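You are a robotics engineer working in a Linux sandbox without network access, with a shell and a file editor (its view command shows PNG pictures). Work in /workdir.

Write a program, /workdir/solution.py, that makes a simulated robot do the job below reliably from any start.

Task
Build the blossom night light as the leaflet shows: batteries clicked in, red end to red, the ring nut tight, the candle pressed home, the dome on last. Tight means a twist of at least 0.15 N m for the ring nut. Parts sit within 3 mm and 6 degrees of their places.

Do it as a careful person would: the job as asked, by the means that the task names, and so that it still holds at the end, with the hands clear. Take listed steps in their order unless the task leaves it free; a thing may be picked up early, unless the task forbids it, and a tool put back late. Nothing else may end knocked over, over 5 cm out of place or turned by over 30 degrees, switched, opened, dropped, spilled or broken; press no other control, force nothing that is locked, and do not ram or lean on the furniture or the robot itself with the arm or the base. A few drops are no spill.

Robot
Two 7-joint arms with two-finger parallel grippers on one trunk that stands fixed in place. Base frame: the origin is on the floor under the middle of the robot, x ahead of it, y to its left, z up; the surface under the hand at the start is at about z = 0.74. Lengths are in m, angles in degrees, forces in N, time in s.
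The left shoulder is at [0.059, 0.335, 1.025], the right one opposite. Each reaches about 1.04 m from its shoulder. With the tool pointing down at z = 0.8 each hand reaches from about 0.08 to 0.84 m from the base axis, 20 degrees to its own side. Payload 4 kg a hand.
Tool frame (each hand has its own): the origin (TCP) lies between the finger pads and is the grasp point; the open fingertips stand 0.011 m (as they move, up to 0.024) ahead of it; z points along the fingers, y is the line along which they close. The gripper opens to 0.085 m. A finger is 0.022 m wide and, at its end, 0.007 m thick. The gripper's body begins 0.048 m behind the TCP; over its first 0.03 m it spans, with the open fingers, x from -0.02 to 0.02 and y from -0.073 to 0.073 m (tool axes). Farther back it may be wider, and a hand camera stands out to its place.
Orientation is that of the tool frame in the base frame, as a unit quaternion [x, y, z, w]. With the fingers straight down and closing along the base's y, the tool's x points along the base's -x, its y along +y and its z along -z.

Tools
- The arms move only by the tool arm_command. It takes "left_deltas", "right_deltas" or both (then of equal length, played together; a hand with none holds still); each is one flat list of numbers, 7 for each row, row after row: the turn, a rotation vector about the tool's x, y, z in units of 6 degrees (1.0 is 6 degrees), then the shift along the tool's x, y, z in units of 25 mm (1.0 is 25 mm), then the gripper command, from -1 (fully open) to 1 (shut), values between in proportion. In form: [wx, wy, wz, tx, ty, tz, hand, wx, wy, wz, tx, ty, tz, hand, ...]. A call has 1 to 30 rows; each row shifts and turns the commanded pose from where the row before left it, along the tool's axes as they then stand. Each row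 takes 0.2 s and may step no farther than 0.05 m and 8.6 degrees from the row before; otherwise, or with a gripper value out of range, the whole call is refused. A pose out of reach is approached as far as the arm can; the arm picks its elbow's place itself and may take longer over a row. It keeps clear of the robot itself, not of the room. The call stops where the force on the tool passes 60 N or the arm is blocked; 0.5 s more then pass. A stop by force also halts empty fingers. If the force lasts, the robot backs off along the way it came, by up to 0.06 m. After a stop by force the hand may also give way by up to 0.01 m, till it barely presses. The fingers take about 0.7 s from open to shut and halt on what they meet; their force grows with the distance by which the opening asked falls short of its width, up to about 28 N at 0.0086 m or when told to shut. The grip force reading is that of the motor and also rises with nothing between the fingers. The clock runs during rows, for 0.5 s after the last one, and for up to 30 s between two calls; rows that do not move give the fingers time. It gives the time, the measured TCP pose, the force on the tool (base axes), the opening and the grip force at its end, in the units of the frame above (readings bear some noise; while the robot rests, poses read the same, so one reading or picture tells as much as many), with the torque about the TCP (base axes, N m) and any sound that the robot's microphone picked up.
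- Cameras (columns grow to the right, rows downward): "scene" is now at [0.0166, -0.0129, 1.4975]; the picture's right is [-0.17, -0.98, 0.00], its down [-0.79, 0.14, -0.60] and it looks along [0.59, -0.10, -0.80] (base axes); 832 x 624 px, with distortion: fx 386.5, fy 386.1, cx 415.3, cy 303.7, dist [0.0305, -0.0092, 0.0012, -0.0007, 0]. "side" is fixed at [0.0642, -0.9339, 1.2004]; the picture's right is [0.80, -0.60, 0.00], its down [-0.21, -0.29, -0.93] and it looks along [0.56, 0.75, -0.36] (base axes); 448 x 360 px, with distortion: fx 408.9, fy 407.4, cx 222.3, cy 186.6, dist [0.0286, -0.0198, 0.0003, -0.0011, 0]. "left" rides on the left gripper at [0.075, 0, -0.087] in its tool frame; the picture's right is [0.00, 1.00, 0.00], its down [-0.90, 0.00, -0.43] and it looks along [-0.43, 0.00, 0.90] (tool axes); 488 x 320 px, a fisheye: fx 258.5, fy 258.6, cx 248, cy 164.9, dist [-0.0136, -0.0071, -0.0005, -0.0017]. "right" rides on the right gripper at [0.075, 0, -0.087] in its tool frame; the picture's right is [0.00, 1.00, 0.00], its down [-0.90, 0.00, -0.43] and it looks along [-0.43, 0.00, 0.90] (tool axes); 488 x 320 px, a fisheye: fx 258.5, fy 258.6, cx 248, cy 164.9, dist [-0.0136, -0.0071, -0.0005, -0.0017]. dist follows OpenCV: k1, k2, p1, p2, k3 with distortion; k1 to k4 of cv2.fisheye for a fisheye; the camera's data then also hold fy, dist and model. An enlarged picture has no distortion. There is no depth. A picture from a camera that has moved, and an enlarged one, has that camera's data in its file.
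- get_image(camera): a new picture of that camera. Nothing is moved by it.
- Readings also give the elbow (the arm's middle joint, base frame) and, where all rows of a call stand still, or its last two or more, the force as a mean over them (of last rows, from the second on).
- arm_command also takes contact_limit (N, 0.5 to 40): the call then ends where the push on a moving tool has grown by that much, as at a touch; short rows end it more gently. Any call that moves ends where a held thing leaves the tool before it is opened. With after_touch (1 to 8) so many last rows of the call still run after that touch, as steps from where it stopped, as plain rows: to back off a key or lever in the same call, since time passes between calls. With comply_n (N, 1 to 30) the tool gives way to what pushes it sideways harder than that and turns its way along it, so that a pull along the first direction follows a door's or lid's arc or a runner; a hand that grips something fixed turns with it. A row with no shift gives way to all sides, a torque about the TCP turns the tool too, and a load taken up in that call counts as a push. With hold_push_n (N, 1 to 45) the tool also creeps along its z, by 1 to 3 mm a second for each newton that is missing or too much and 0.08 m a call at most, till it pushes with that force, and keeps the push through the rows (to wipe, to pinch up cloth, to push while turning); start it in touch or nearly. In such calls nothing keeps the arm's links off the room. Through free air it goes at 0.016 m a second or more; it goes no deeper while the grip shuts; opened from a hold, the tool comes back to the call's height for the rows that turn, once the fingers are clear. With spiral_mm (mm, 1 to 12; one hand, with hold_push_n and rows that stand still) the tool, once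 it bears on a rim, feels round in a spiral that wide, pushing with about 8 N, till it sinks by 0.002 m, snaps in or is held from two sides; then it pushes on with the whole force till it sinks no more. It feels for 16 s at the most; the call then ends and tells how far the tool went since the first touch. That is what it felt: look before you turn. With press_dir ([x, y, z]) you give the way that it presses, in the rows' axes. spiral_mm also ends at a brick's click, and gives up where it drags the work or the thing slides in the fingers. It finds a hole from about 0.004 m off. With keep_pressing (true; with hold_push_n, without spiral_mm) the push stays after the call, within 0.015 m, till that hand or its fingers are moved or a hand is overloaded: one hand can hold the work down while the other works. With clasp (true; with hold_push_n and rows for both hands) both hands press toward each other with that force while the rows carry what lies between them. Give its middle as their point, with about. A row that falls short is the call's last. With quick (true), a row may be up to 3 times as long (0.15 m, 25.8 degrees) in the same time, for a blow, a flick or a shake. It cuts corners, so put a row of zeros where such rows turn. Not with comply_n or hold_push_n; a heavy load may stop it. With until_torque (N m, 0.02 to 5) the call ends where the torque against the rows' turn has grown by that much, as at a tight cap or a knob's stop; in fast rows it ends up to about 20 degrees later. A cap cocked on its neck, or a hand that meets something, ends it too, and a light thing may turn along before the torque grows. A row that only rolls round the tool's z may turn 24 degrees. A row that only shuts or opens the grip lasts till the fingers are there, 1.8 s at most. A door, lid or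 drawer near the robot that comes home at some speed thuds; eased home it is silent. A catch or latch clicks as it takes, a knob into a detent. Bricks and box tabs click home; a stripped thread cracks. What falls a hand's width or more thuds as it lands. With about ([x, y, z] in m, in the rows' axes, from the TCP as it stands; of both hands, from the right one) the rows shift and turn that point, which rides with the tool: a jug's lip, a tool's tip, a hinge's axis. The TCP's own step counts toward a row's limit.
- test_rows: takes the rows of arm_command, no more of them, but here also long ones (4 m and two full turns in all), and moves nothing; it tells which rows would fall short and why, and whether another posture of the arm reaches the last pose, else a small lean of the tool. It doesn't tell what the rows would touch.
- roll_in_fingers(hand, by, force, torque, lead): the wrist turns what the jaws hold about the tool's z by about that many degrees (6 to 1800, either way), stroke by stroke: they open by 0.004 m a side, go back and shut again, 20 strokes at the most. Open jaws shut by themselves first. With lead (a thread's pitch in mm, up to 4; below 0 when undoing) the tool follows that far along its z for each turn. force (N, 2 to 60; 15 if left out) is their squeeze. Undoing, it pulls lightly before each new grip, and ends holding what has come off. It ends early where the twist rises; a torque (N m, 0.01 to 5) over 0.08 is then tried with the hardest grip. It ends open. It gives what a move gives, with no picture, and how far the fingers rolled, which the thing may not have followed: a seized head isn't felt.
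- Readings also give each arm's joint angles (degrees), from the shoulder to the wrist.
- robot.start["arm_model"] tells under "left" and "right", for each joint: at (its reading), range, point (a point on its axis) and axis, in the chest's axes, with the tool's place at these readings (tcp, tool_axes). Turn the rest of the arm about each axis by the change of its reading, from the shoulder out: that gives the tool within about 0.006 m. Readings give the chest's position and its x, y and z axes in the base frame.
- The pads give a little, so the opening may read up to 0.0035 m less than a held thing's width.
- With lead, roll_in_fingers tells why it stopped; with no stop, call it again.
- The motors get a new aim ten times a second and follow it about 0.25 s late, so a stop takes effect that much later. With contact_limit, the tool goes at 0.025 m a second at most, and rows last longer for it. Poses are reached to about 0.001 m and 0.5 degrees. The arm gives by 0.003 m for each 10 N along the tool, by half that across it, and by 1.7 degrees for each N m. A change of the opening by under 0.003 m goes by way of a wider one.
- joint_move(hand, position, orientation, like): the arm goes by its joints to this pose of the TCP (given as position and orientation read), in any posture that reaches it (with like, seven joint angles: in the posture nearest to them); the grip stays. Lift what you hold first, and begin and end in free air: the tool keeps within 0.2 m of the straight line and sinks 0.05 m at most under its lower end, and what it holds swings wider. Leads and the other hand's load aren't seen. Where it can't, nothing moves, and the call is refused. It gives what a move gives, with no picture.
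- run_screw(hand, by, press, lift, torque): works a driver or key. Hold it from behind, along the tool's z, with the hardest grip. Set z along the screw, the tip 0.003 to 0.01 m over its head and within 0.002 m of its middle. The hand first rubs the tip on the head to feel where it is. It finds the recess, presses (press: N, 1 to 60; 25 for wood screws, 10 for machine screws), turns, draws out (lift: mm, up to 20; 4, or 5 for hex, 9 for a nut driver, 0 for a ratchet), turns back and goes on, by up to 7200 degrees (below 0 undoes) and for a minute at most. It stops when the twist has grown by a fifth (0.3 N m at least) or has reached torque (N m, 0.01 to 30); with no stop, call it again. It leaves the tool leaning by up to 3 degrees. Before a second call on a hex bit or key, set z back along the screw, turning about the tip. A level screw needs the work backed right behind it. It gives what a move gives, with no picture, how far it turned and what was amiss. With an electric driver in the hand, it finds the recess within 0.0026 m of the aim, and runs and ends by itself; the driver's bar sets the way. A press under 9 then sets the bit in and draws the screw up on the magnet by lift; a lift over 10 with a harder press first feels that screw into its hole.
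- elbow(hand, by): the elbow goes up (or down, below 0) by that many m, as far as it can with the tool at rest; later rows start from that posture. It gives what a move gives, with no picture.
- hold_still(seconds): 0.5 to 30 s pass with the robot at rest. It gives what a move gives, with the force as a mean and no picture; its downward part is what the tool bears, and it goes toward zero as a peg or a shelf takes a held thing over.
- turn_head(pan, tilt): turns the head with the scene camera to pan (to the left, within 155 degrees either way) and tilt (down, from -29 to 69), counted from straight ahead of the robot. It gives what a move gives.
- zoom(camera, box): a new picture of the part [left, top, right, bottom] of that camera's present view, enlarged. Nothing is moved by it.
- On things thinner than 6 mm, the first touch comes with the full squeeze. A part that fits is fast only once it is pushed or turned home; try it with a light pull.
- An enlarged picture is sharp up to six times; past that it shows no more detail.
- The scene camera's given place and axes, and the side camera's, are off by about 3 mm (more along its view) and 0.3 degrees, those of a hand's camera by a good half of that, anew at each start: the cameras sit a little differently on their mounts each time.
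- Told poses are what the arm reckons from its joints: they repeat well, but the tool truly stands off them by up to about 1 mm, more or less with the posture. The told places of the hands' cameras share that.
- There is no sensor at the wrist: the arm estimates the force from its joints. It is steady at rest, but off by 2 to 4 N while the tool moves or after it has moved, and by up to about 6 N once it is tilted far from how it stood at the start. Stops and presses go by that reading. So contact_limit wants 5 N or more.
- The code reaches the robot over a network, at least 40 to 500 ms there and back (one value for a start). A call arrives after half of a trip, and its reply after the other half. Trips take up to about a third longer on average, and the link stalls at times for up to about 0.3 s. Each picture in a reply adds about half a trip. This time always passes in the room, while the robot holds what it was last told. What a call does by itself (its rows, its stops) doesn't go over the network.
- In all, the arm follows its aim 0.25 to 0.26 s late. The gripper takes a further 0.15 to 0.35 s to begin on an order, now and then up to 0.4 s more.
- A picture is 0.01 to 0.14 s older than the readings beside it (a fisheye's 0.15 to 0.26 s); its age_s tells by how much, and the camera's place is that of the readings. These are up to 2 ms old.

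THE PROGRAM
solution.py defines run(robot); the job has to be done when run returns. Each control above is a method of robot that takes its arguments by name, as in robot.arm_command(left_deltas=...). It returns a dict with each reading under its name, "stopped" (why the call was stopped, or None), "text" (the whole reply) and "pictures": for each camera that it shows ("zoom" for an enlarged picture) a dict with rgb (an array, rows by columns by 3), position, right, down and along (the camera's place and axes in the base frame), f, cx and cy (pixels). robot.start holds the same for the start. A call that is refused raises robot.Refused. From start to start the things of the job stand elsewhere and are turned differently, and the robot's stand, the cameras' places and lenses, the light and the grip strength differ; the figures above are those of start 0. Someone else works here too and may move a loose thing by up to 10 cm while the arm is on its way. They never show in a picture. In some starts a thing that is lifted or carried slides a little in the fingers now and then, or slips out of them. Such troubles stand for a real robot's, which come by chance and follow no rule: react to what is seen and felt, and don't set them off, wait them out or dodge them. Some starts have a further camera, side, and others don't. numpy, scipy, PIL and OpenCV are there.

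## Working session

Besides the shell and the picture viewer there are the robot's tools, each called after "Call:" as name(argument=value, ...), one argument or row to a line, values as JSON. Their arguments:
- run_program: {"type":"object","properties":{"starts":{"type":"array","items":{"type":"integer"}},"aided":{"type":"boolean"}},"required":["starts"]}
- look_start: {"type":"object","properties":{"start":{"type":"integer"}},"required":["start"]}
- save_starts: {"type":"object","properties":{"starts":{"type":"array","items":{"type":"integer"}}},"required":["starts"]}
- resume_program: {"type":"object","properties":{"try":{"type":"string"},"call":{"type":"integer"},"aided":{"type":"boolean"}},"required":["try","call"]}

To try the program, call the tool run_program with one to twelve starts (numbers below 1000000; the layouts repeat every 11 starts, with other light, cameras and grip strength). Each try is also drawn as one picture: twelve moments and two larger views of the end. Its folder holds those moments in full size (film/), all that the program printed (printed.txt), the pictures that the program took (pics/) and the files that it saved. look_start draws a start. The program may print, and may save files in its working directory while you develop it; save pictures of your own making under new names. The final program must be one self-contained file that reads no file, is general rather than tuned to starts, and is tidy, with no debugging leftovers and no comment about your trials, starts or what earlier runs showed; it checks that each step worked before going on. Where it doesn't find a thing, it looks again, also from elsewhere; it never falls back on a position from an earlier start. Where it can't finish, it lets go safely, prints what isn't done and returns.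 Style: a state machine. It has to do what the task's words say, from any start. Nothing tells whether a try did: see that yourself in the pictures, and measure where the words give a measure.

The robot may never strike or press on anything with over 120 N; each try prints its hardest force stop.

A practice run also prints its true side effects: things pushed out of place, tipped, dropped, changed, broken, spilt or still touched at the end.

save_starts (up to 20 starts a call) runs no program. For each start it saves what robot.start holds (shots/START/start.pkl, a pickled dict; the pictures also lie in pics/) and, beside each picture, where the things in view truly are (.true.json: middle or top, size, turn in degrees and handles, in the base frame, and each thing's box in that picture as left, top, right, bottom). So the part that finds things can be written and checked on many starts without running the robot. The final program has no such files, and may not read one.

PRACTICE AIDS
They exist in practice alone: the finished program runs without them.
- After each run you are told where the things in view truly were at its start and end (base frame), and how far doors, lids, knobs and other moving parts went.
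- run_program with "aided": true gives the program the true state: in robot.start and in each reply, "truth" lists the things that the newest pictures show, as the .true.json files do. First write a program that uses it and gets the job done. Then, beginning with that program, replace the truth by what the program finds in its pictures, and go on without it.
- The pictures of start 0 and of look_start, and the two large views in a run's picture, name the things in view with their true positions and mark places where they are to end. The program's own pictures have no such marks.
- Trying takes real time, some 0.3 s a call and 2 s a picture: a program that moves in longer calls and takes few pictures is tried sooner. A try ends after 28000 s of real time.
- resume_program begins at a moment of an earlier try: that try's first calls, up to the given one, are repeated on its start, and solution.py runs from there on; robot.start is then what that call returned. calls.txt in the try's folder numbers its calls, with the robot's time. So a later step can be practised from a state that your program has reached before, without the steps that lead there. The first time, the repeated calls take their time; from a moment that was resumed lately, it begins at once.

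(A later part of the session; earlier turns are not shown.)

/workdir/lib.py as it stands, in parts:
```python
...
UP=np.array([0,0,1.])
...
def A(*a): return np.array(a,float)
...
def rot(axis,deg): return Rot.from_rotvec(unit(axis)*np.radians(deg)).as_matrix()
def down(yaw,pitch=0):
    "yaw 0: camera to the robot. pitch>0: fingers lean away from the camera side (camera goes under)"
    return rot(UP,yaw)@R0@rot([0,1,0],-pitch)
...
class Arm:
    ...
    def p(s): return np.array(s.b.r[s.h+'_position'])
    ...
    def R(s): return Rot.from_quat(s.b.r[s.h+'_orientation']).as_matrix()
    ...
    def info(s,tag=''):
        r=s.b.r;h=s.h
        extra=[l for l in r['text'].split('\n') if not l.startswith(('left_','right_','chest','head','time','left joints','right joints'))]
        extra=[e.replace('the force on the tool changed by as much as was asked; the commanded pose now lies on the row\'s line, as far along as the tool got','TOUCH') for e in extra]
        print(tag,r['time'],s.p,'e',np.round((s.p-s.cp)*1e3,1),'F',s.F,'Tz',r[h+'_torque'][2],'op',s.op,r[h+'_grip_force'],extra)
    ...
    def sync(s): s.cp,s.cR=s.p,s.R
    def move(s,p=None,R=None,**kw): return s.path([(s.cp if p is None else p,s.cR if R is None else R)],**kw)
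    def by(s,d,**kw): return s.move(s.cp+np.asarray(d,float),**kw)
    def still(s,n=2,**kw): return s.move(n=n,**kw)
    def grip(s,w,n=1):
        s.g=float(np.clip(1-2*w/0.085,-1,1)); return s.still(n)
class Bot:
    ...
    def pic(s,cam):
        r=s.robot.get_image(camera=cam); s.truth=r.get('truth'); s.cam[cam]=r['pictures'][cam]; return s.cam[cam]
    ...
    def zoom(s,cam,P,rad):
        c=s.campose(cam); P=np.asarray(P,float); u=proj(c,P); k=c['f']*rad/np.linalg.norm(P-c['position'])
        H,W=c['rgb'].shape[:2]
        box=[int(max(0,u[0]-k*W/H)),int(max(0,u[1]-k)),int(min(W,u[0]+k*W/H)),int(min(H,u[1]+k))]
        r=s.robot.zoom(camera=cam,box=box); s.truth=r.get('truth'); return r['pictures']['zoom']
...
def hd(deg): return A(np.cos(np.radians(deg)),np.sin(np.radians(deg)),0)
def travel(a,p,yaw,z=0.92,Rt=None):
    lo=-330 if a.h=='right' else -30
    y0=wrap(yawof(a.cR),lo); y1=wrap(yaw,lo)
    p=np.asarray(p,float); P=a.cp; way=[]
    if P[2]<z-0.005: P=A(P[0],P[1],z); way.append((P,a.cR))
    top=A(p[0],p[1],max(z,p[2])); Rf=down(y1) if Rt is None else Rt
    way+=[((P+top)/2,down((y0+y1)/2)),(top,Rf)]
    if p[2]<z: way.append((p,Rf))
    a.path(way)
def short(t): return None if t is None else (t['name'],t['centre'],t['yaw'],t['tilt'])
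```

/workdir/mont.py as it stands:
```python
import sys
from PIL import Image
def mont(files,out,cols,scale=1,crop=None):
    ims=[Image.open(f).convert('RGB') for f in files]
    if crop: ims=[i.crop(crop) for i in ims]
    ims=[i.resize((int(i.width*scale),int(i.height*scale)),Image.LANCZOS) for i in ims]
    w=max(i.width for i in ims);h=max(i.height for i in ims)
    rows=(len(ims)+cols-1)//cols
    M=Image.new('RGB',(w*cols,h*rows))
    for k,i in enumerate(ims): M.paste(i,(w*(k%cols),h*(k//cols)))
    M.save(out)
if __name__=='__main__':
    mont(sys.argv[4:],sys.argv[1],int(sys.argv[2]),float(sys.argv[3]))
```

Call:
run_program(
  starts=[2],
  aided=true,
)

```text
start 2: the program ran to its end; ended at 62 s after 47 calls; force stops 0; side effects: none; picture: runs/007_start2/film.png
truly, at the start (base frame, m): lamp base middle [0.575, -0.2, 0.772], turned -90.0 degrees; deck middle [0.54, -0.413, 0.751], turned -85.0 degrees; leaf pick middle [0.814, 0.156, 0.762], turned 165.0 degrees; blossom pick middle [0.597, 0.237, 0.766], turned -19.0 degrees; leaf pick middle [0.718, -0.047, 0.762], turned -176.0 degrees; blossom pick middle [0.473, 0.249, 0.766], turned -137.0 degrees; leaf pick middle [0.421, -0.1, 0.762], turned 155.0 degrees; blossom pick middle [0.326, -0.117, 0.766], turned 74.0 degrees; leaf pick middle [0.736, 0.241, 0.762], turned -8.0 degrees; blossom pick middle [0.564, 0.039, 0.753], turned -167.0 degrees; dome middle [0.72, -0.508, 0.817], turned -80.0 degrees; battery middle [0.42, 0.111, 0.747], turned -24.0 degrees; battery middle [0.425, -0.213, 0.747], turned 38.0 degrees; ring nut middle [0.406, 0.065, 0.745], turned -174.0 degrees; electric candle middle [0.515, 0.135, 0.791], turned 90.0 degrees; cell rest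 middle [0.515, 0.045, 0.75], turned -90.0 degrees
truly, at the end (base frame, m): lamp base middle [0.575, -0.2, 0.772], turned -90.0 degrees; deck middle [0.54, -0.413, 0.751], turned -85.0 degrees; leaf pick middle [0.814, 0.156, 0.762], turned 165.0 degrees; blossom pick middle [0.597, 0.237, 0.766], turned -19.0 degrees; leaf pick middle [0.718, -0.047, 0.762], turned -176.0 degrees; blossom pick middle [0.473, 0.249, 0.766], turned -137.0 degrees; leaf pick middle [0.422, -0.1, 0.762], turned 155.0 degrees; blossom pick middle [0.322, -0.116, 0.751], turned 82.0 degrees; leaf pick middle [0.736, 0.241, 0.762], turned -8.0 degrees; blossom pick middle [0.564, 0.039, 0.753], turned -167.0 degrees; dome middle [0.72, -0.508, 0.817], turned -80.0 degrees; battery middle [0.42, 0.111, 0.747], turned -24.0 degrees; battery middle [0.425, -0.213, 0.747], turned 38.0 degrees; ring nut middle [0.406, 0.065, 0.745], turned -174.0 degrees; electric candle middle [0.515, 0.135, 0.791], turned 90.0 degrees; cell rest middle [0.515, 0.045, 0.75], turned -90.0 degrees
at leaf pick 0.036 15.3 [ 0.4204 -0.1005  0.8001] e [-0.6 -0.5  0.1] F [ 0.2 -0.3 -1.1] Tz 0.17 op 0.06 0.0 []
  grasp 16.9 [ 0.4206 -0.1003  0.8003] e [-0.4 -0.3  0.3] F [ 0.2 -0.9 -1. ] Tz 0.14 op 0.0284 23.5 []
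   ('leaf pick', [0.421, -0.1, 0.772], 155.0, 1)
   ('leaf pick', [0.421, -0.099, 0.762], 155.0, 0)
at leaf pick 0.028 23.9 [ 0.4197 -0.0987  0.7918] e [-1.3  0.3 -0.2] F [ 0.1 -1.5 -0.8] Tz 0.18 op 0.0604 0.1 []
  grasp 25.8 [ 0.4199 -0.0984  0.7923] e [-1.1  0.6  0.3] F [ 0.4 -1.1 -1.2] Tz 0.06 op 0.0284 23.9 []
   ('leaf pick', [0.422, -0.099, 0.772], 155.0, 0)
   ('leaf pick', [0.421, -0.099, 0.762], 155.0, 0)
at leaf pick 0.018 32.2 [ 0.4197 -0.0985  0.7809] e [-1.3  0.5 -1.1] F [ 0.2 -0.2  1. ] Tz 0.29 op 0.06 0.1 []
  grasp 34.1 [ 0.4197 -0.0985  0.781 ] e [-1.3  0.5 -1. ] F [ 0.3 -0.2  1.3] Tz 0.28 op 0.0281 23.8 []
   ('leaf pick', [0.422, -0.099, 0.772], 155.0, 0)
   ('leaf pick', [0.422, -0.099, 0.762], 155.0, 0)
at leaf pick 0.007 40.9 [ 0.4212 -0.0988  0.7703] e [-0.8  0.2 -0.7] F [-0.1 -1.5 -0.5] Tz 0.24 op 0.0608 0.1 []
  grasp 42.8 [ 0.4213 -0.0988  0.7706] e [-0.7  0.2 -0.4] F [ 0.1 -1.6 -0.3] Tz 0.23 op 0.0276 24.3 []
   ('leaf pick', [0.422, -0.099, 0.772], 155.0, 0)
   ('leaf pick', [0.422, -0.1, 0.762], 155.0, 0)
at blossom pick 0.042 54.1 [ 0.3259 -0.1169  0.8049] e [-0.1  0.1 -1.1] F [-0.2 -1.5 -1.1] Tz 0.13 op 0.0604 0.0 []
  grasp 56.0 [ 0.3258 -0.1165  0.8054] e [-0.2  0.5 -0.6] F [ 0.  -1.  -1.5] Tz 0.23 op 0.0388 23.8 []
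   ('blossom pick', [0.325, -0.117, 0.776], 74.0, 0)
   ('blossom pick', [0.322, -0.116, 0.751], 82.0, 70)
```

```bash
cd /workdir; d=$(ls -d runs/* | tail -1); cat $d/printed.txt | cut -c1-220 | head -7; tail -2 $d/calls.txt; python3 mont.py v/a.png 6 0.55 $d/pics/*zoom.png
```

```text
at leaf pick 0.036 15.3 [ 0.4204 -0.1005  0.8001] e [-0.6 -0.5  0.1] F [ 0.2 -0.3 -1.1] Tz 0.17 op 0.06 0.0 []
  grasp 16.9 [ 0.4206 -0.1003  0.8003] e [-0.4 -0.3  0.3] F [ 0.2 -0.9 -1. ] Tz 0.14 op 0.0284 23.5 []
   ('leaf pick', [0.421, -0.1, 0.772], 155.0, 1)
   ('leaf pick', [0.421, -0.099, 0.762], 155.0, 0)
at leaf pick 0.028 23.9 [ 0.4197 -0.0987  0.7918] e [-1.3  0.3 -0.2] F [ 0.1 -1.5 -0.8] Tz 0.18 op 0.0604 0.1 []
  grasp 25.8 [ 0.4199 -0.0984  0.7923] e [-1.1  0.6  0.3] F [ 0.4 -1.1 -1.2] Tz 0.06 op 0.0284 23.9 []
   ('leaf pick', [0.422, -0.099, 0.772], 155.0, 0)
46 60.6 s zoom
47 61.8 s arm_command
```

View /workdir/v/a.png

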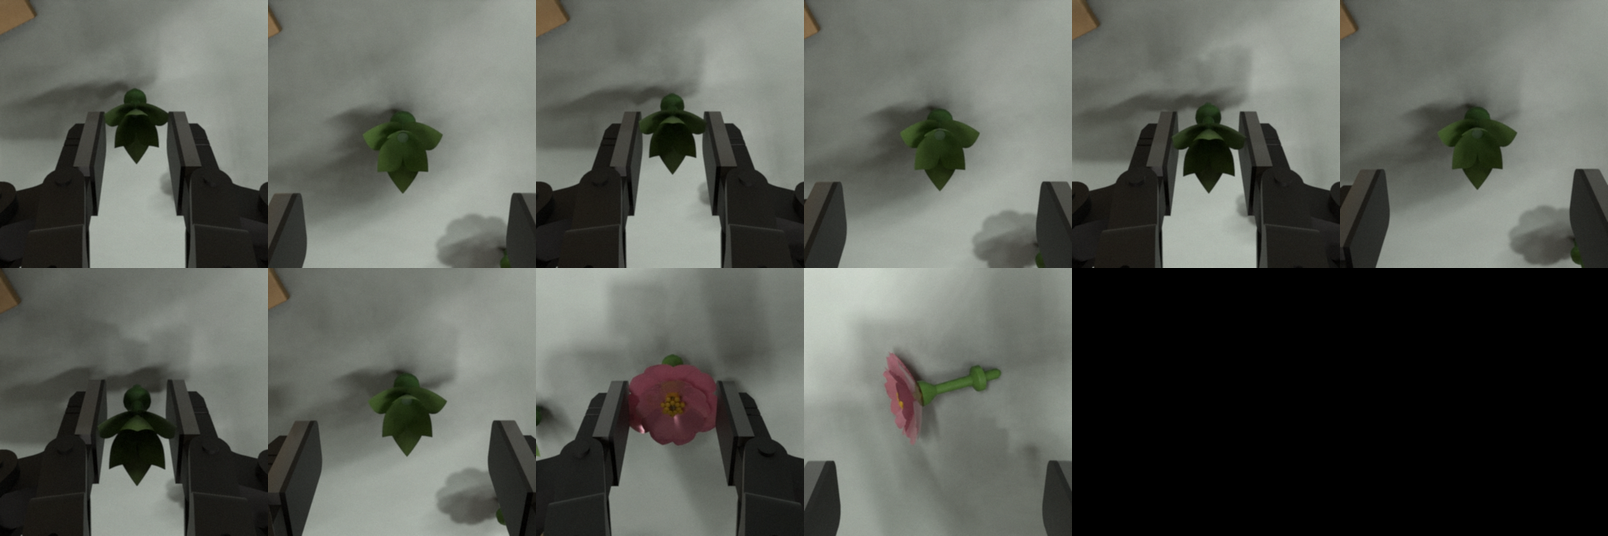

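```bash
cd /workdir
cat > e2.py <<'E'
def run(robot):
    b=Bot(robot);L,R=b.L,b.R
    L.move([0.35,0.5,1.05]); R.move([0.35,-0.55,1.05]); b.pic('scene'); T0=b.truth
    def T(n,near=None): b.truth=T0; return b.T(n,near)
    def getbase():
        b.pic('right'); t=b.T('lamp base') or b.T('deck'); print(short(t)); return A(*t['centre'][:2],0),t['yaw']
    base=T('lamp base'); B=A(*base['centre'][:2],0); by=base['yaw']; ex,ey=hd(by),hd(by+90)
    for near,sx in (([0.425,-0.213],1),([0.42,0.11],-1)):
        t=T('battery',near); red=t['yaw']+90+(180 if t['tilt']>90 else 0); c=A(*t['centre'])
        R.g=1-2*0.035/0.085
        travel(R,[c[0],c[1],0.80],red); R.move([c[0],c[1],0.7675],step=0.01); R.grip(0)
        off=R.p[2]-0.747
        H=B+ex*0.036*sx
        Rt=rot(ey,12*sx)@down(by+90); back=-Rt[:,2]*off
        travel(R,H+A(0,0,0.78)+back,by+90,Rt=Rt)
        R.move(H+A(0,0,0.759)+back,step=0.002,contact_limit=10); R.info('touch')
        R.by([0,0,0.003],n=2); R.info('pull');R.by([0,0,-0.003],n=2)
        R.grip(0.022); R.by([0,0,0.06],step=0.02); B,by=getbase(); print(short(b.T('battery',H)))
    t=T('deck'); c=A(*t['centre']); R.g=1-2*0.055/0.085
    travel(R,[c[0],c[1],0.81],t['yaw']+90); R.move([c[0],c[1],0.7755],step=0.01); R.grip(0)
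    travel(R,[B[0],B[1],0.85],by+90)
    R.move([B[0],B[1],0.80],step=0.004,contact_limit=6); R.info('touch deck')
    R.still(5,hold_push_n=15); R.info('push deck')
    R.grip(0.05); R.by([0,0,0.05]); B,by=getbase();print(short(b.T('deck')))
    t=T('ring nut'); c=A(*t['centre']); R.g=1-2*0.05/0.085
    travel(R,[c[0],c[1],0.81],0); R.move([c[0],c[1],0.7655],step=0.01); R.grip(0); R.info('nut')
    travel(R,[B[0],B[1],0.85],-60)
    R.move([B[0],B[1],0.80],step=0.004,contact_limit=6); R.info('touch nut')
    b.zoom('side',R.p,0.05);print(short(b.T('ring nut')))
    for k in range(4):
        R.move(R=rot(UP,-60)@R.cR,hold_push_n=6,until_torque=0.3); R.info('turn')
    b.zoom('side',R.p,0.05);print(short(b.T('ring nut')),short(b.T('lamp base')))
E
cat lib.py e2.py > solution.py
```

```text
(no output)
```

Call:
run_program(
  starts=[2],
  aided=true,
)

```text
start 2: the program ran to its end; ended at 92 s after 45 calls; force stops 0; side effects: light nut is still touched; picture: runs/008_start2/film.png
truly, at the start (base frame, m): lamp base middle [0.575, -0.2, 0.772], turned -90.0 degrees; deck middle [0.54, -0.413, 0.751], turned -85.0 degrees; leaf pick middle [0.814, 0.156, 0.762], turned 165.0 degrees; blossom pick middle [0.597, 0.237, 0.766], turned -19.0 degrees; leaf pick middle [0.718, -0.047, 0.762], turned -176.0 degrees; blossom pick middle [0.473, 0.249, 0.766], turned -137.0 degrees; leaf pick middle [0.421, -0.1, 0.762], turned 155.0 degrees; blossom pick middle [0.326, -0.117, 0.766], turned 74.0 degrees; leaf pick middle [0.736, 0.241, 0.762], turned -8.0 degrees; blossom pick middle [0.564, 0.039, 0.753], turned -167.0 degrees; dome middle [0.72, -0.508, 0.817], turned -80.0 degrees; battery middle [0.42, 0.111, 0.747], turned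 -24.0 degrees; battery middle [0.425, -0.213, 0.747], turned 38.0 degrees; ring nut middle [0.406, 0.065, 0.745], turned -174.0 degrees; electric candle middle [0.515, 0.135, 0.791], turned 90.0 degrees; cell rest middle [0.515, 0.045, 0.75], turned -90.0 degrees
truly, at the end (base frame, m): lamp base middle [0.576, -0.198, 0.772], turned -91.0 degrees; deck middle [0.576, -0.198, 0.781], turned -92.0 degrees; leaf pick middle [0.814, 0.156, 0.762], turned 165.0 degrees; blossom pick middle [0.597, 0.237, 0.766], turned -19.0 degrees; leaf pick middle [0.718, -0.047, 0.762], turned -176.0 degrees; blossom pick middle [0.473, 0.249, 0.766], turned -137.0 degrees; leaf pick middle [0.421, -0.1, 0.762], turned 155.0 degrees; blossom pick middle [0.326, -0.117, 0.766], turned 74.0 degrees; leaf pick middle [0.736, 0.241, 0.762], turned -8.0 degrees; blossom pick middle [0.564, 0.039, 0.753], turned -167.0 degrees; dome middle [0.72, -0.508, 0.817], turned -80.0 degrees; battery middle [0.577, -0.162, 0.763], turned 89.0 degrees; battery middle [0.576, -0.234, 0.763], turned -91.0 degrees; ring nut middle [0.576, -0.198, 0.801], turned -105.0 degrees; electric candle middle [0.515, 0.135, 0.791], turned 90.0 degrees; pick rack middle [0.65, 0.045, 0.749], turned -90.0 degrees
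touch 28.5 [ 0.5759 -0.2405  0.7836] e [ 0.9 -0.   3.5] F [-0.2 -1.9  6. ] Tz 0.34 op 0.014 23.8 []
pull 29.5 [ 0.5758 -0.2405  0.7835] e [ 0.8 -0.   0.4] F [ 1.5 -0.9  0.6] Tz 0.34 op 0.014 24.2 []
('lamp base', [0.575, -0.2, 0.772], -90.0, 0)
('battery', [0.575, -0.236, 0.763], -90.0, 13)
touch 49.4 [ 0.5748 -0.1594  0.7834] e [-0.2  0.1  3.4] F [-1.1 -2.6  5. ] Tz 0.22 op 0.0144 23.7 []
pull 50.3 [ 0.5749 -0.1595  0.7833] e [-0.1  0.   0.3] F [ 0.1 -1.8 -0.5] Tz 0.19 op 0.0144 24.0 []
('lamp base', [0.575, -0.199, 0.772], -90.0, 0)
('battery', [0.576, -0.163, 0.763], 89.0, 111)
touch deck 65.2 [ 0.5751 -0.198   0.8396] e [0.1 1.  0. ] F [ 0.6 -1.2 -0.1] Tz 0.31 op 0.032 23.7 ['stopped in row 5 (right hand): TOUCH']
push deck 66.8 [ 0.5749 -0.1976  0.839 ] e [-0.1  1.4  0. ] F [-2.6 -1.7 13.5] Tz 0.25 op 0.032 24.0 []
('lamp base', [0.575, -0.199, 0.772], -90.0, 0)
('deck', [0.575, -0.199, 0.781], -92.0, 0)
nut 76.8 [0.4079 0.0653 0.7628] e [ 1.9  0.3 -2.7] F [ 0.1 -3.2 10.8] Tz 0.11 op 0.0316 23.3 []
touch nut 82.0 [ 0.5764 -0.1987  0.8271] e [1.4 0.3 0. ] F [ 0.9 -0.6 -0.3] Tz 0.29 op 0.0316 23.7 ['stopped in row 6 (right hand): TOUCH']
('ring nut', [0.575, -0.197, 0.81], 126.0, 1)
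turn 84.8 [ 0.5756 -0.1998  0.8198] e [ 0.6 -0.8  0. ] F [ 0.4 -2.6  0. ] Tz 0.13 op 0.0312 23.5 []
turn 87.8 [ 0.5757 -0.1985  0.8179] e [0.7 0.5 0. ] F [-3.8 -2.6  5.7] Tz 0.27 op 0.0308 23.6 []
turn 90.0 [ 0.5762 -0.1977  0.8177] e [1.2 1.3 0. ] F [-0.9 -2.1  8. ] Tz 0.23 op 0.0308 23.8 []
turn 92.2 [ 0.5769 -0.1981  0.8173] e [1.9 0.9 0. ] F [-0.5 -2.7  3.3] Tz 0.19 op 0.0308 23.8 []
('ring nut', [0.576, -0.198, 0.801], -105.0, 0) ('lamp base', [0.576, -0.198, 0.772], -91.0, 0)
```

```bash
cd /workdir; d=$(ls -d runs/* | tail -1); cat $d/printed.txt | cut -c1-220 | head -5; tail -9 $d/calls.txt; python3 mont.py v/a.png 3 1 $d/pics/*zoom.png
```

```text
touch 28.5 [ 0.5759 -0.2405  0.7836] e [ 0.9 -0.   3.5] F [-0.2 -1.9  6. ] Tz 0.34 op 0.014 23.8 []
pull 29.5 [ 0.5758 -0.2405  0.7835] e [ 0.8 -0.   0.4] F [ 1.5 -0.9  0.6] Tz 0.34 op 0.014 24.2 []
('lamp base', [0.575, -0.2, 0.772], -90.0, 0)
('battery', [0.575, -0.236, 0.763], -90.0, 13)
touch 49.4 [ 0.5748 -0.1594  0.7834] e [-0.2  0.1  3.4] F [-1.1 -2.6  5. ] Tz 0.22 op 0.0144 23.7 []
37 76.8 s arm_command
38 80.2 s arm_command
39 82.0 s arm_command
40 82.1 s zoom
41 84.8 s arm_command
42 87.8 s arm_command
43 90.0 s arm_command
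44 92.2 s arm_command
45 92.2 s zoom
```

View /workdir/v/a.png

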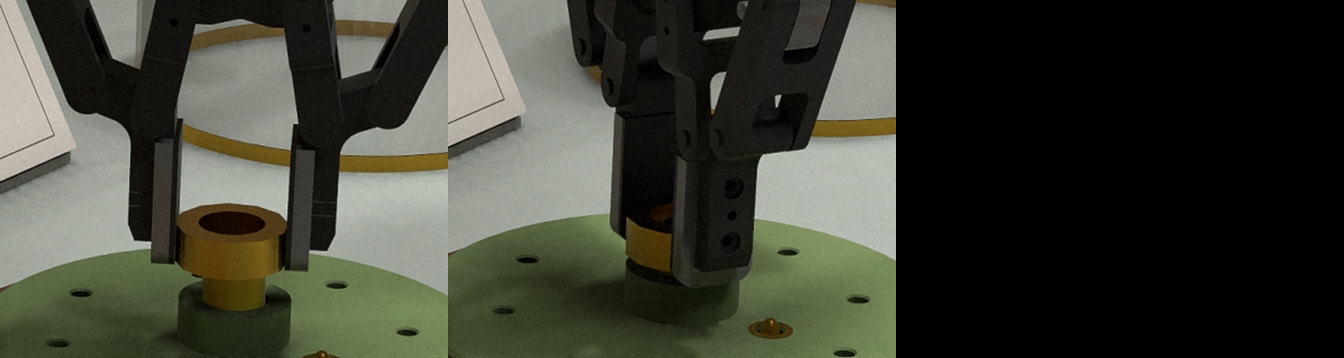

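```bash
cd /workdir
python3 - <<'E'
s=open('lib.py').read()
s=s.replace("""    lo=-330 if a.h=='right' else -30
    y0=""","""    lo=-330 if a.h=='right' else -30
    if np.linalg.norm(a.p-a.cp)>0.0015: a.sync()
    y0=""")
open('lib.py','w').write(s)
s=open('e2.py').read()
s=s.replace("""        R.by([0,0,0.003],n=2); R.info('pull');R.by([0,0,-0.003],n=2)
""","""        for k in range(10):
            if 'snap' in b.r['text']: break
            R.by([0,0,-0.0015],n=2); R.info('push')
        R.move(R.p+A(0,0,0.002),n=2); R.info('pull');R.by([0,0,-0.002],n=2)
""")
s=s.replace("""    R.still(5,hold_push_n=15); R.info('push deck')
""","""    R.still(3,hold_push_n=10,spiral_mm=3); R.info('push deck')
""")
s=s[:s.index("    b.zoom('side',R.p,0.05);print")]+"""    R.move(R=rot(UP,-120)@R.cR,hold_push_n=6,until_torque=0.3); R.info('turn')
    for k in range(3):
        b.r=robot.roll_in_fingers(hand='right',by=720,force=20,torque=0.25,lead=2); R.sync(); R.info('roll')
        b.pic('right');print(short(b.T('ring nut')),short(b.T('lamp base')))
"""
open('e2.py','w').write(s)
E
cat lib.py e2.py > solution.py
```

```text
(no output)
```

Call:
run_program(
  starts=[2],
  aided=true,
)

```text
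start 2: the program ran to its end; ended at 245 s after 47 calls; force stops 0; side effects: none; picture: runs/009_start2/film.png
truly, at the start (base frame, m): lamp base middle [0.575, -0.2, 0.772], turned -90.0 degrees; deck middle [0.54, -0.413, 0.751], turned -85.0 degrees; leaf pick middle [0.814, 0.156, 0.762], turned 165.0 degrees; blossom pick middle [0.597, 0.237, 0.766], turned -19.0 degrees; leaf pick middle [0.718, -0.047, 0.762], turned -176.0 degrees; blossom pick middle [0.473, 0.249, 0.766], turned -137.0 degrees; leaf pick middle [0.421, -0.1, 0.762], turned 155.0 degrees; blossom pick middle [0.326, -0.117, 0.766], turned 74.0 degrees; leaf pick middle [0.736, 0.241, 0.762], turned -8.0 degrees; blossom pick middle [0.564, 0.039, 0.753], turned -167.0 degrees; dome middle [0.72, -0.508, 0.817], turned -80.0 degrees; battery middle [0.42, 0.111, 0.747], turned -24.0 degrees; battery middle [0.425, -0.213, 0.747], turned 38.0 degrees; ring nut middle [0.406, 0.065, 0.745], turned -174.0 degrees; electric candle middle [0.515, 0.135, 0.791], turned 90.0 degrees; cell rest middle [0.515, 0.045, 0.75], turned -90.0 degrees
truly, at the end (base frame, m): lamp base middle [0.572, -0.201, 0.772], turned -35.0 degrees; deck middle [0.572, -0.2, 0.781], turned -34.0 degrees; leaf pick middle [0.814, 0.156, 0.762], turned 165.0 degrees; blossom pick middle [0.597, 0.237, 0.766], turned -19.0 degrees; leaf pick middle [0.718, -0.047, 0.762], turned -176.0 degrees; blossom pick middle [0.473, 0.249, 0.766], turned -137.0 degrees; leaf pick middle [0.421, -0.1, 0.762], turned 155.0 degrees; blossom pick middle [0.326, -0.117, 0.766], turned 74.0 degrees; leaf pick middle [0.736, 0.241, 0.762], turned -8.0 degrees; blossom pick middle [0.564, 0.039, 0.753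], turned -167.0 degrees; dome middle [0.72, -0.508, 0.817], turned -80.0 degrees; battery middle [0.542, -0.18, 0.762], turned 145.0 degrees; battery middle [0.601, -0.221, 0.761], turned -35.0 degrees; ring nut middle [0.572, -0.201, 0.797], turned 169.0 degrees; electric candle middle [0.515, 0.135, 0.791], turned 90.0 degrees; cell rest middle [0.515, 0.045, 0.75], turned -90.0 degrees
touch 29.9 [ 0.5755 -0.2407  0.7837] e [ 0.5 -0.2  3.7] F [-0.2 -1.7  6.8] Tz 0.23 op 0.014 23.0 []
push 30.9 [ 0.5756 -0.2406  0.7823] e [ 0.6 -0.1  3.8] F [-1.1 -2.1  6.6] Tz 0.18 op 0.014 24.1 ['heard: snap']
pull 31.9 [ 0.5761 -0.2408  0.7831] e [ 0.5 -0.2 -1.2] F [-0.9 -1.6 -2.1] Tz 0.16 op 0.014 24.0 []
('lamp base', [0.575, -0.2, 0.772], -90.0, 0)
('battery', [0.575, -0.236, 0.761], -90.0, 13)
touch 51.5 [ 0.5753 -0.16    0.7823] e [ 0.3 -0.3  3. ] F [-2.9 -1.4  5.6] Tz 0.25 op 0.014 23.6 ['heard: snap']
pull 52.5 [ 0.5761 -0.16    0.7831] e [ 0.8  0.  -1.2] F [-1.5  0.1 -3. ] Tz 0.13 op 0.014 23.7 []
('lamp base', [0.576, -0.199, 0.772], -90.0, 0)
('battery', [0.576, -0.163, 0.762], 89.0, 115)
touch deck 67.3 [ 0.5762 -0.1988  0.8397] e [0.2 0.2 0. ] F [ 0.3 -1.  -1.3] Tz 0.21 op 0.032 23.9 ['stopped in row 5 (right hand): TOUCH']
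push deck 72.5 [ 0.5766 -0.201   0.8052] e [0. 0. 0.] F [ 0.  -1.5  1.1] Tz 0.17 op 0.032 24.5 ['the right tool went since the first touch: [0.0002, -0.0021, -0.0346]', 'stopped in row 3 (right hand): it sank and bears again, or is held from two sides; the commanded pose is now the measured one']
('lamp base', [0.574, -0.2, 0.772], -90.0, 0)
('deck', [0.575, -0.2, 0.781], -90.0, 0)
nut 81.5 [0.4056 0.0648 0.7673] e [-0.4 -0.2  1.8] F [ 1.3 -0.4 -0.4] Tz 0.25 op 0.0316 23.5 []
touch nut 87.3 [ 0.5743 -0.2003  0.8238] e [ 0.3 -0.3  0. ] F [-0.3 -1.5 -0.5] Tz 0.16 op 0.0316 23.7 ['stopped in row 9 (right hand): TOUCH']
turn 92.7 [ 0.575  -0.2007  0.8225] e [ 1.  -0.7  0. ] F [ 0.3 -1.2  4.8] Tz 0.19 op 0.0316 22.8 []
roll 143.4 [ 0.5748 -0.2007  0.8199] e [0. 0. 0.] F [ 1.6 -0.7 -0.1] Tz 0.3 op 0.0472 0.1 ['fingers rolled: 720.0', 'strokes: 5']
('ring nut', [0.574, -0.201, 0.799], 14.0, 0) ('lamp base', [0.574, -0.201, 0.772], -91.0, 0)
roll 183.8 [ 0.574  -0.2012  0.8194] e [0. 0. 0.] F [ 0.7 -1.4 -0.2] Tz 0.27 op 0.0472 0.0 ['fingers rolled: 245.0', 'strokes: 4', 'stopped: the twist at the wrist rose to the torque asked for']
('ring nut', [0.574, -0.201, 0.797], 101.0, 0) ('lamp base', [0.574, -0.201, 0.772], -105.0, 0)
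roll 244.8 [ 0.5733 -0.2013  0.8161] e [0. 0. 0.] F [ 0.6 -1.3  0.6] Tz 0.35 op 0.0467 0.0 ['fingers rolled: 510.0', 'strokes: 7']
('ring nut', [0.572, -0.201, 0.797], 169.0, 0) ('lamp base', [0.572, -0.201, 0.772], -35.0, 0)
```

```bash
cd /workdir; d=$(ls -d runs/* | tail -1); cat $d/printed.txt | cut -c1-220 | head -14; tail -12 $d/calls.txt
```

```text
touch 29.9 [ 0.5755 -0.2407  0.7837] e [ 0.5 -0.2  3.7] F [-0.2 -1.7  6.8] Tz 0.23 op 0.014 23.0 []
push 30.9 [ 0.5756 -0.2406  0.7823] e [ 0.6 -0.1  3.8] F [-1.1 -2.1  6.6] Tz 0.18 op 0.014 24.1 ['heard: snap']
pull 31.9 [ 0.5761 -0.2408  0.7831] e [ 0.5 -0.2 -1.2] F [-0.9 -1.6 -2.1] Tz 0.16 op 0.014 24.0 []
('lamp base', [0.575, -0.2, 0.772], -90.0, 0)
('battery', [0.575, -0.236, 0.761], -90.0, 13)
touch 51.5 [ 0.5753 -0.16    0.7823] e [ 0.3 -0.3  3. ] F [-2.9 -1.4  5.6] Tz 0.25 op 0.014 23.6 ['heard: snap']
pull 52.5 [ 0.5761 -0.16    0.7831] e [ 0.8  0.  -1.2] F [-1.5  0.1 -3. ] Tz 0.13 op 0.014 23.7 []
('lamp base', [0.576, -0.199, 0.772], -90.0, 0)
('battery', [0.576, -0.163, 0.762], 89.0, 115)
touch deck 67.3 [ 0.5762 -0.1988  0.8397] e [0.2 0.2 0. ] F [ 0.3 -1.  -1.3] Tz 0.21 op 0.032 23.9 ['stopped in row 5 (right hand): TOUCH']
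push deck 72.5 [ 0.5766 -0.201   0.8052] e [0. 0. 0.] F [ 0.  -1.5  1.1] Tz 0.17 op 0.032 24.5 ['the right tool went since the first touch: [0.0002, -0.0021, -0.0346]', 'stopped in row 3 (right hand): it sank and bears a
('lamp base', [0.574, -0.2, 0.772], -90.0, 0)
('deck', [0.575, -0.2, 0.781], -90.0, 0)
nut 81.5 [0.4056 0.0648 0.7673] e [-0.4 -0.2  1.8] F [ 1.3 -0.4 -0.4] Tz 0.25 op 0.0316 23.5 []
36 78.1 s arm_command
37 79.7 s arm_command
38 81.5 s arm_command
39 84.9 s arm_command
40 87.3 s arm_command
41 92.7 s arm_command
42 143.4 s roll_in_fingers
43 143.5 s get_image
44 183.8 s roll_in_fingers
45 183.9 s get_image
46 244.8 s roll_in_fingers
47 244.9 s get_image
```

```bash
cd /workdir
cat > e4.py <<'E'
def run(robot):
    b=Bot(robot);L,R=b.L,b.R
    def rows(a,p,n):
        return [float(v) for v in [0,0,0]+list(a.R.T@(np.array(p)-a.p)/n/0.025)+[-1]]*n
    b.r=robot.arm_command(left_deltas=rows(L,[0.3,0.55,1.05],10),right_deltas=rows(R,[0.3,-0.6,1.05],10))
    b.r=robot.turn_head(pan=-5,tilt=53)
    b.pic('scene'); T=b.truth
    for x in (0.42,0.76):
        for y in (0.28,-0.06,-0.4):
            b.zoom('scene',[x,y,0.76],0.2)
    b.zoom('scene',[0.87,b.T('lamp base')['centre'][1] if b.T('lamp base') else -0.12,0.82],0.14)
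    json.dump(T,open('truth.json','w'))
E
cat lib.py e4.py > solution.py
```

```text
(no output)
```

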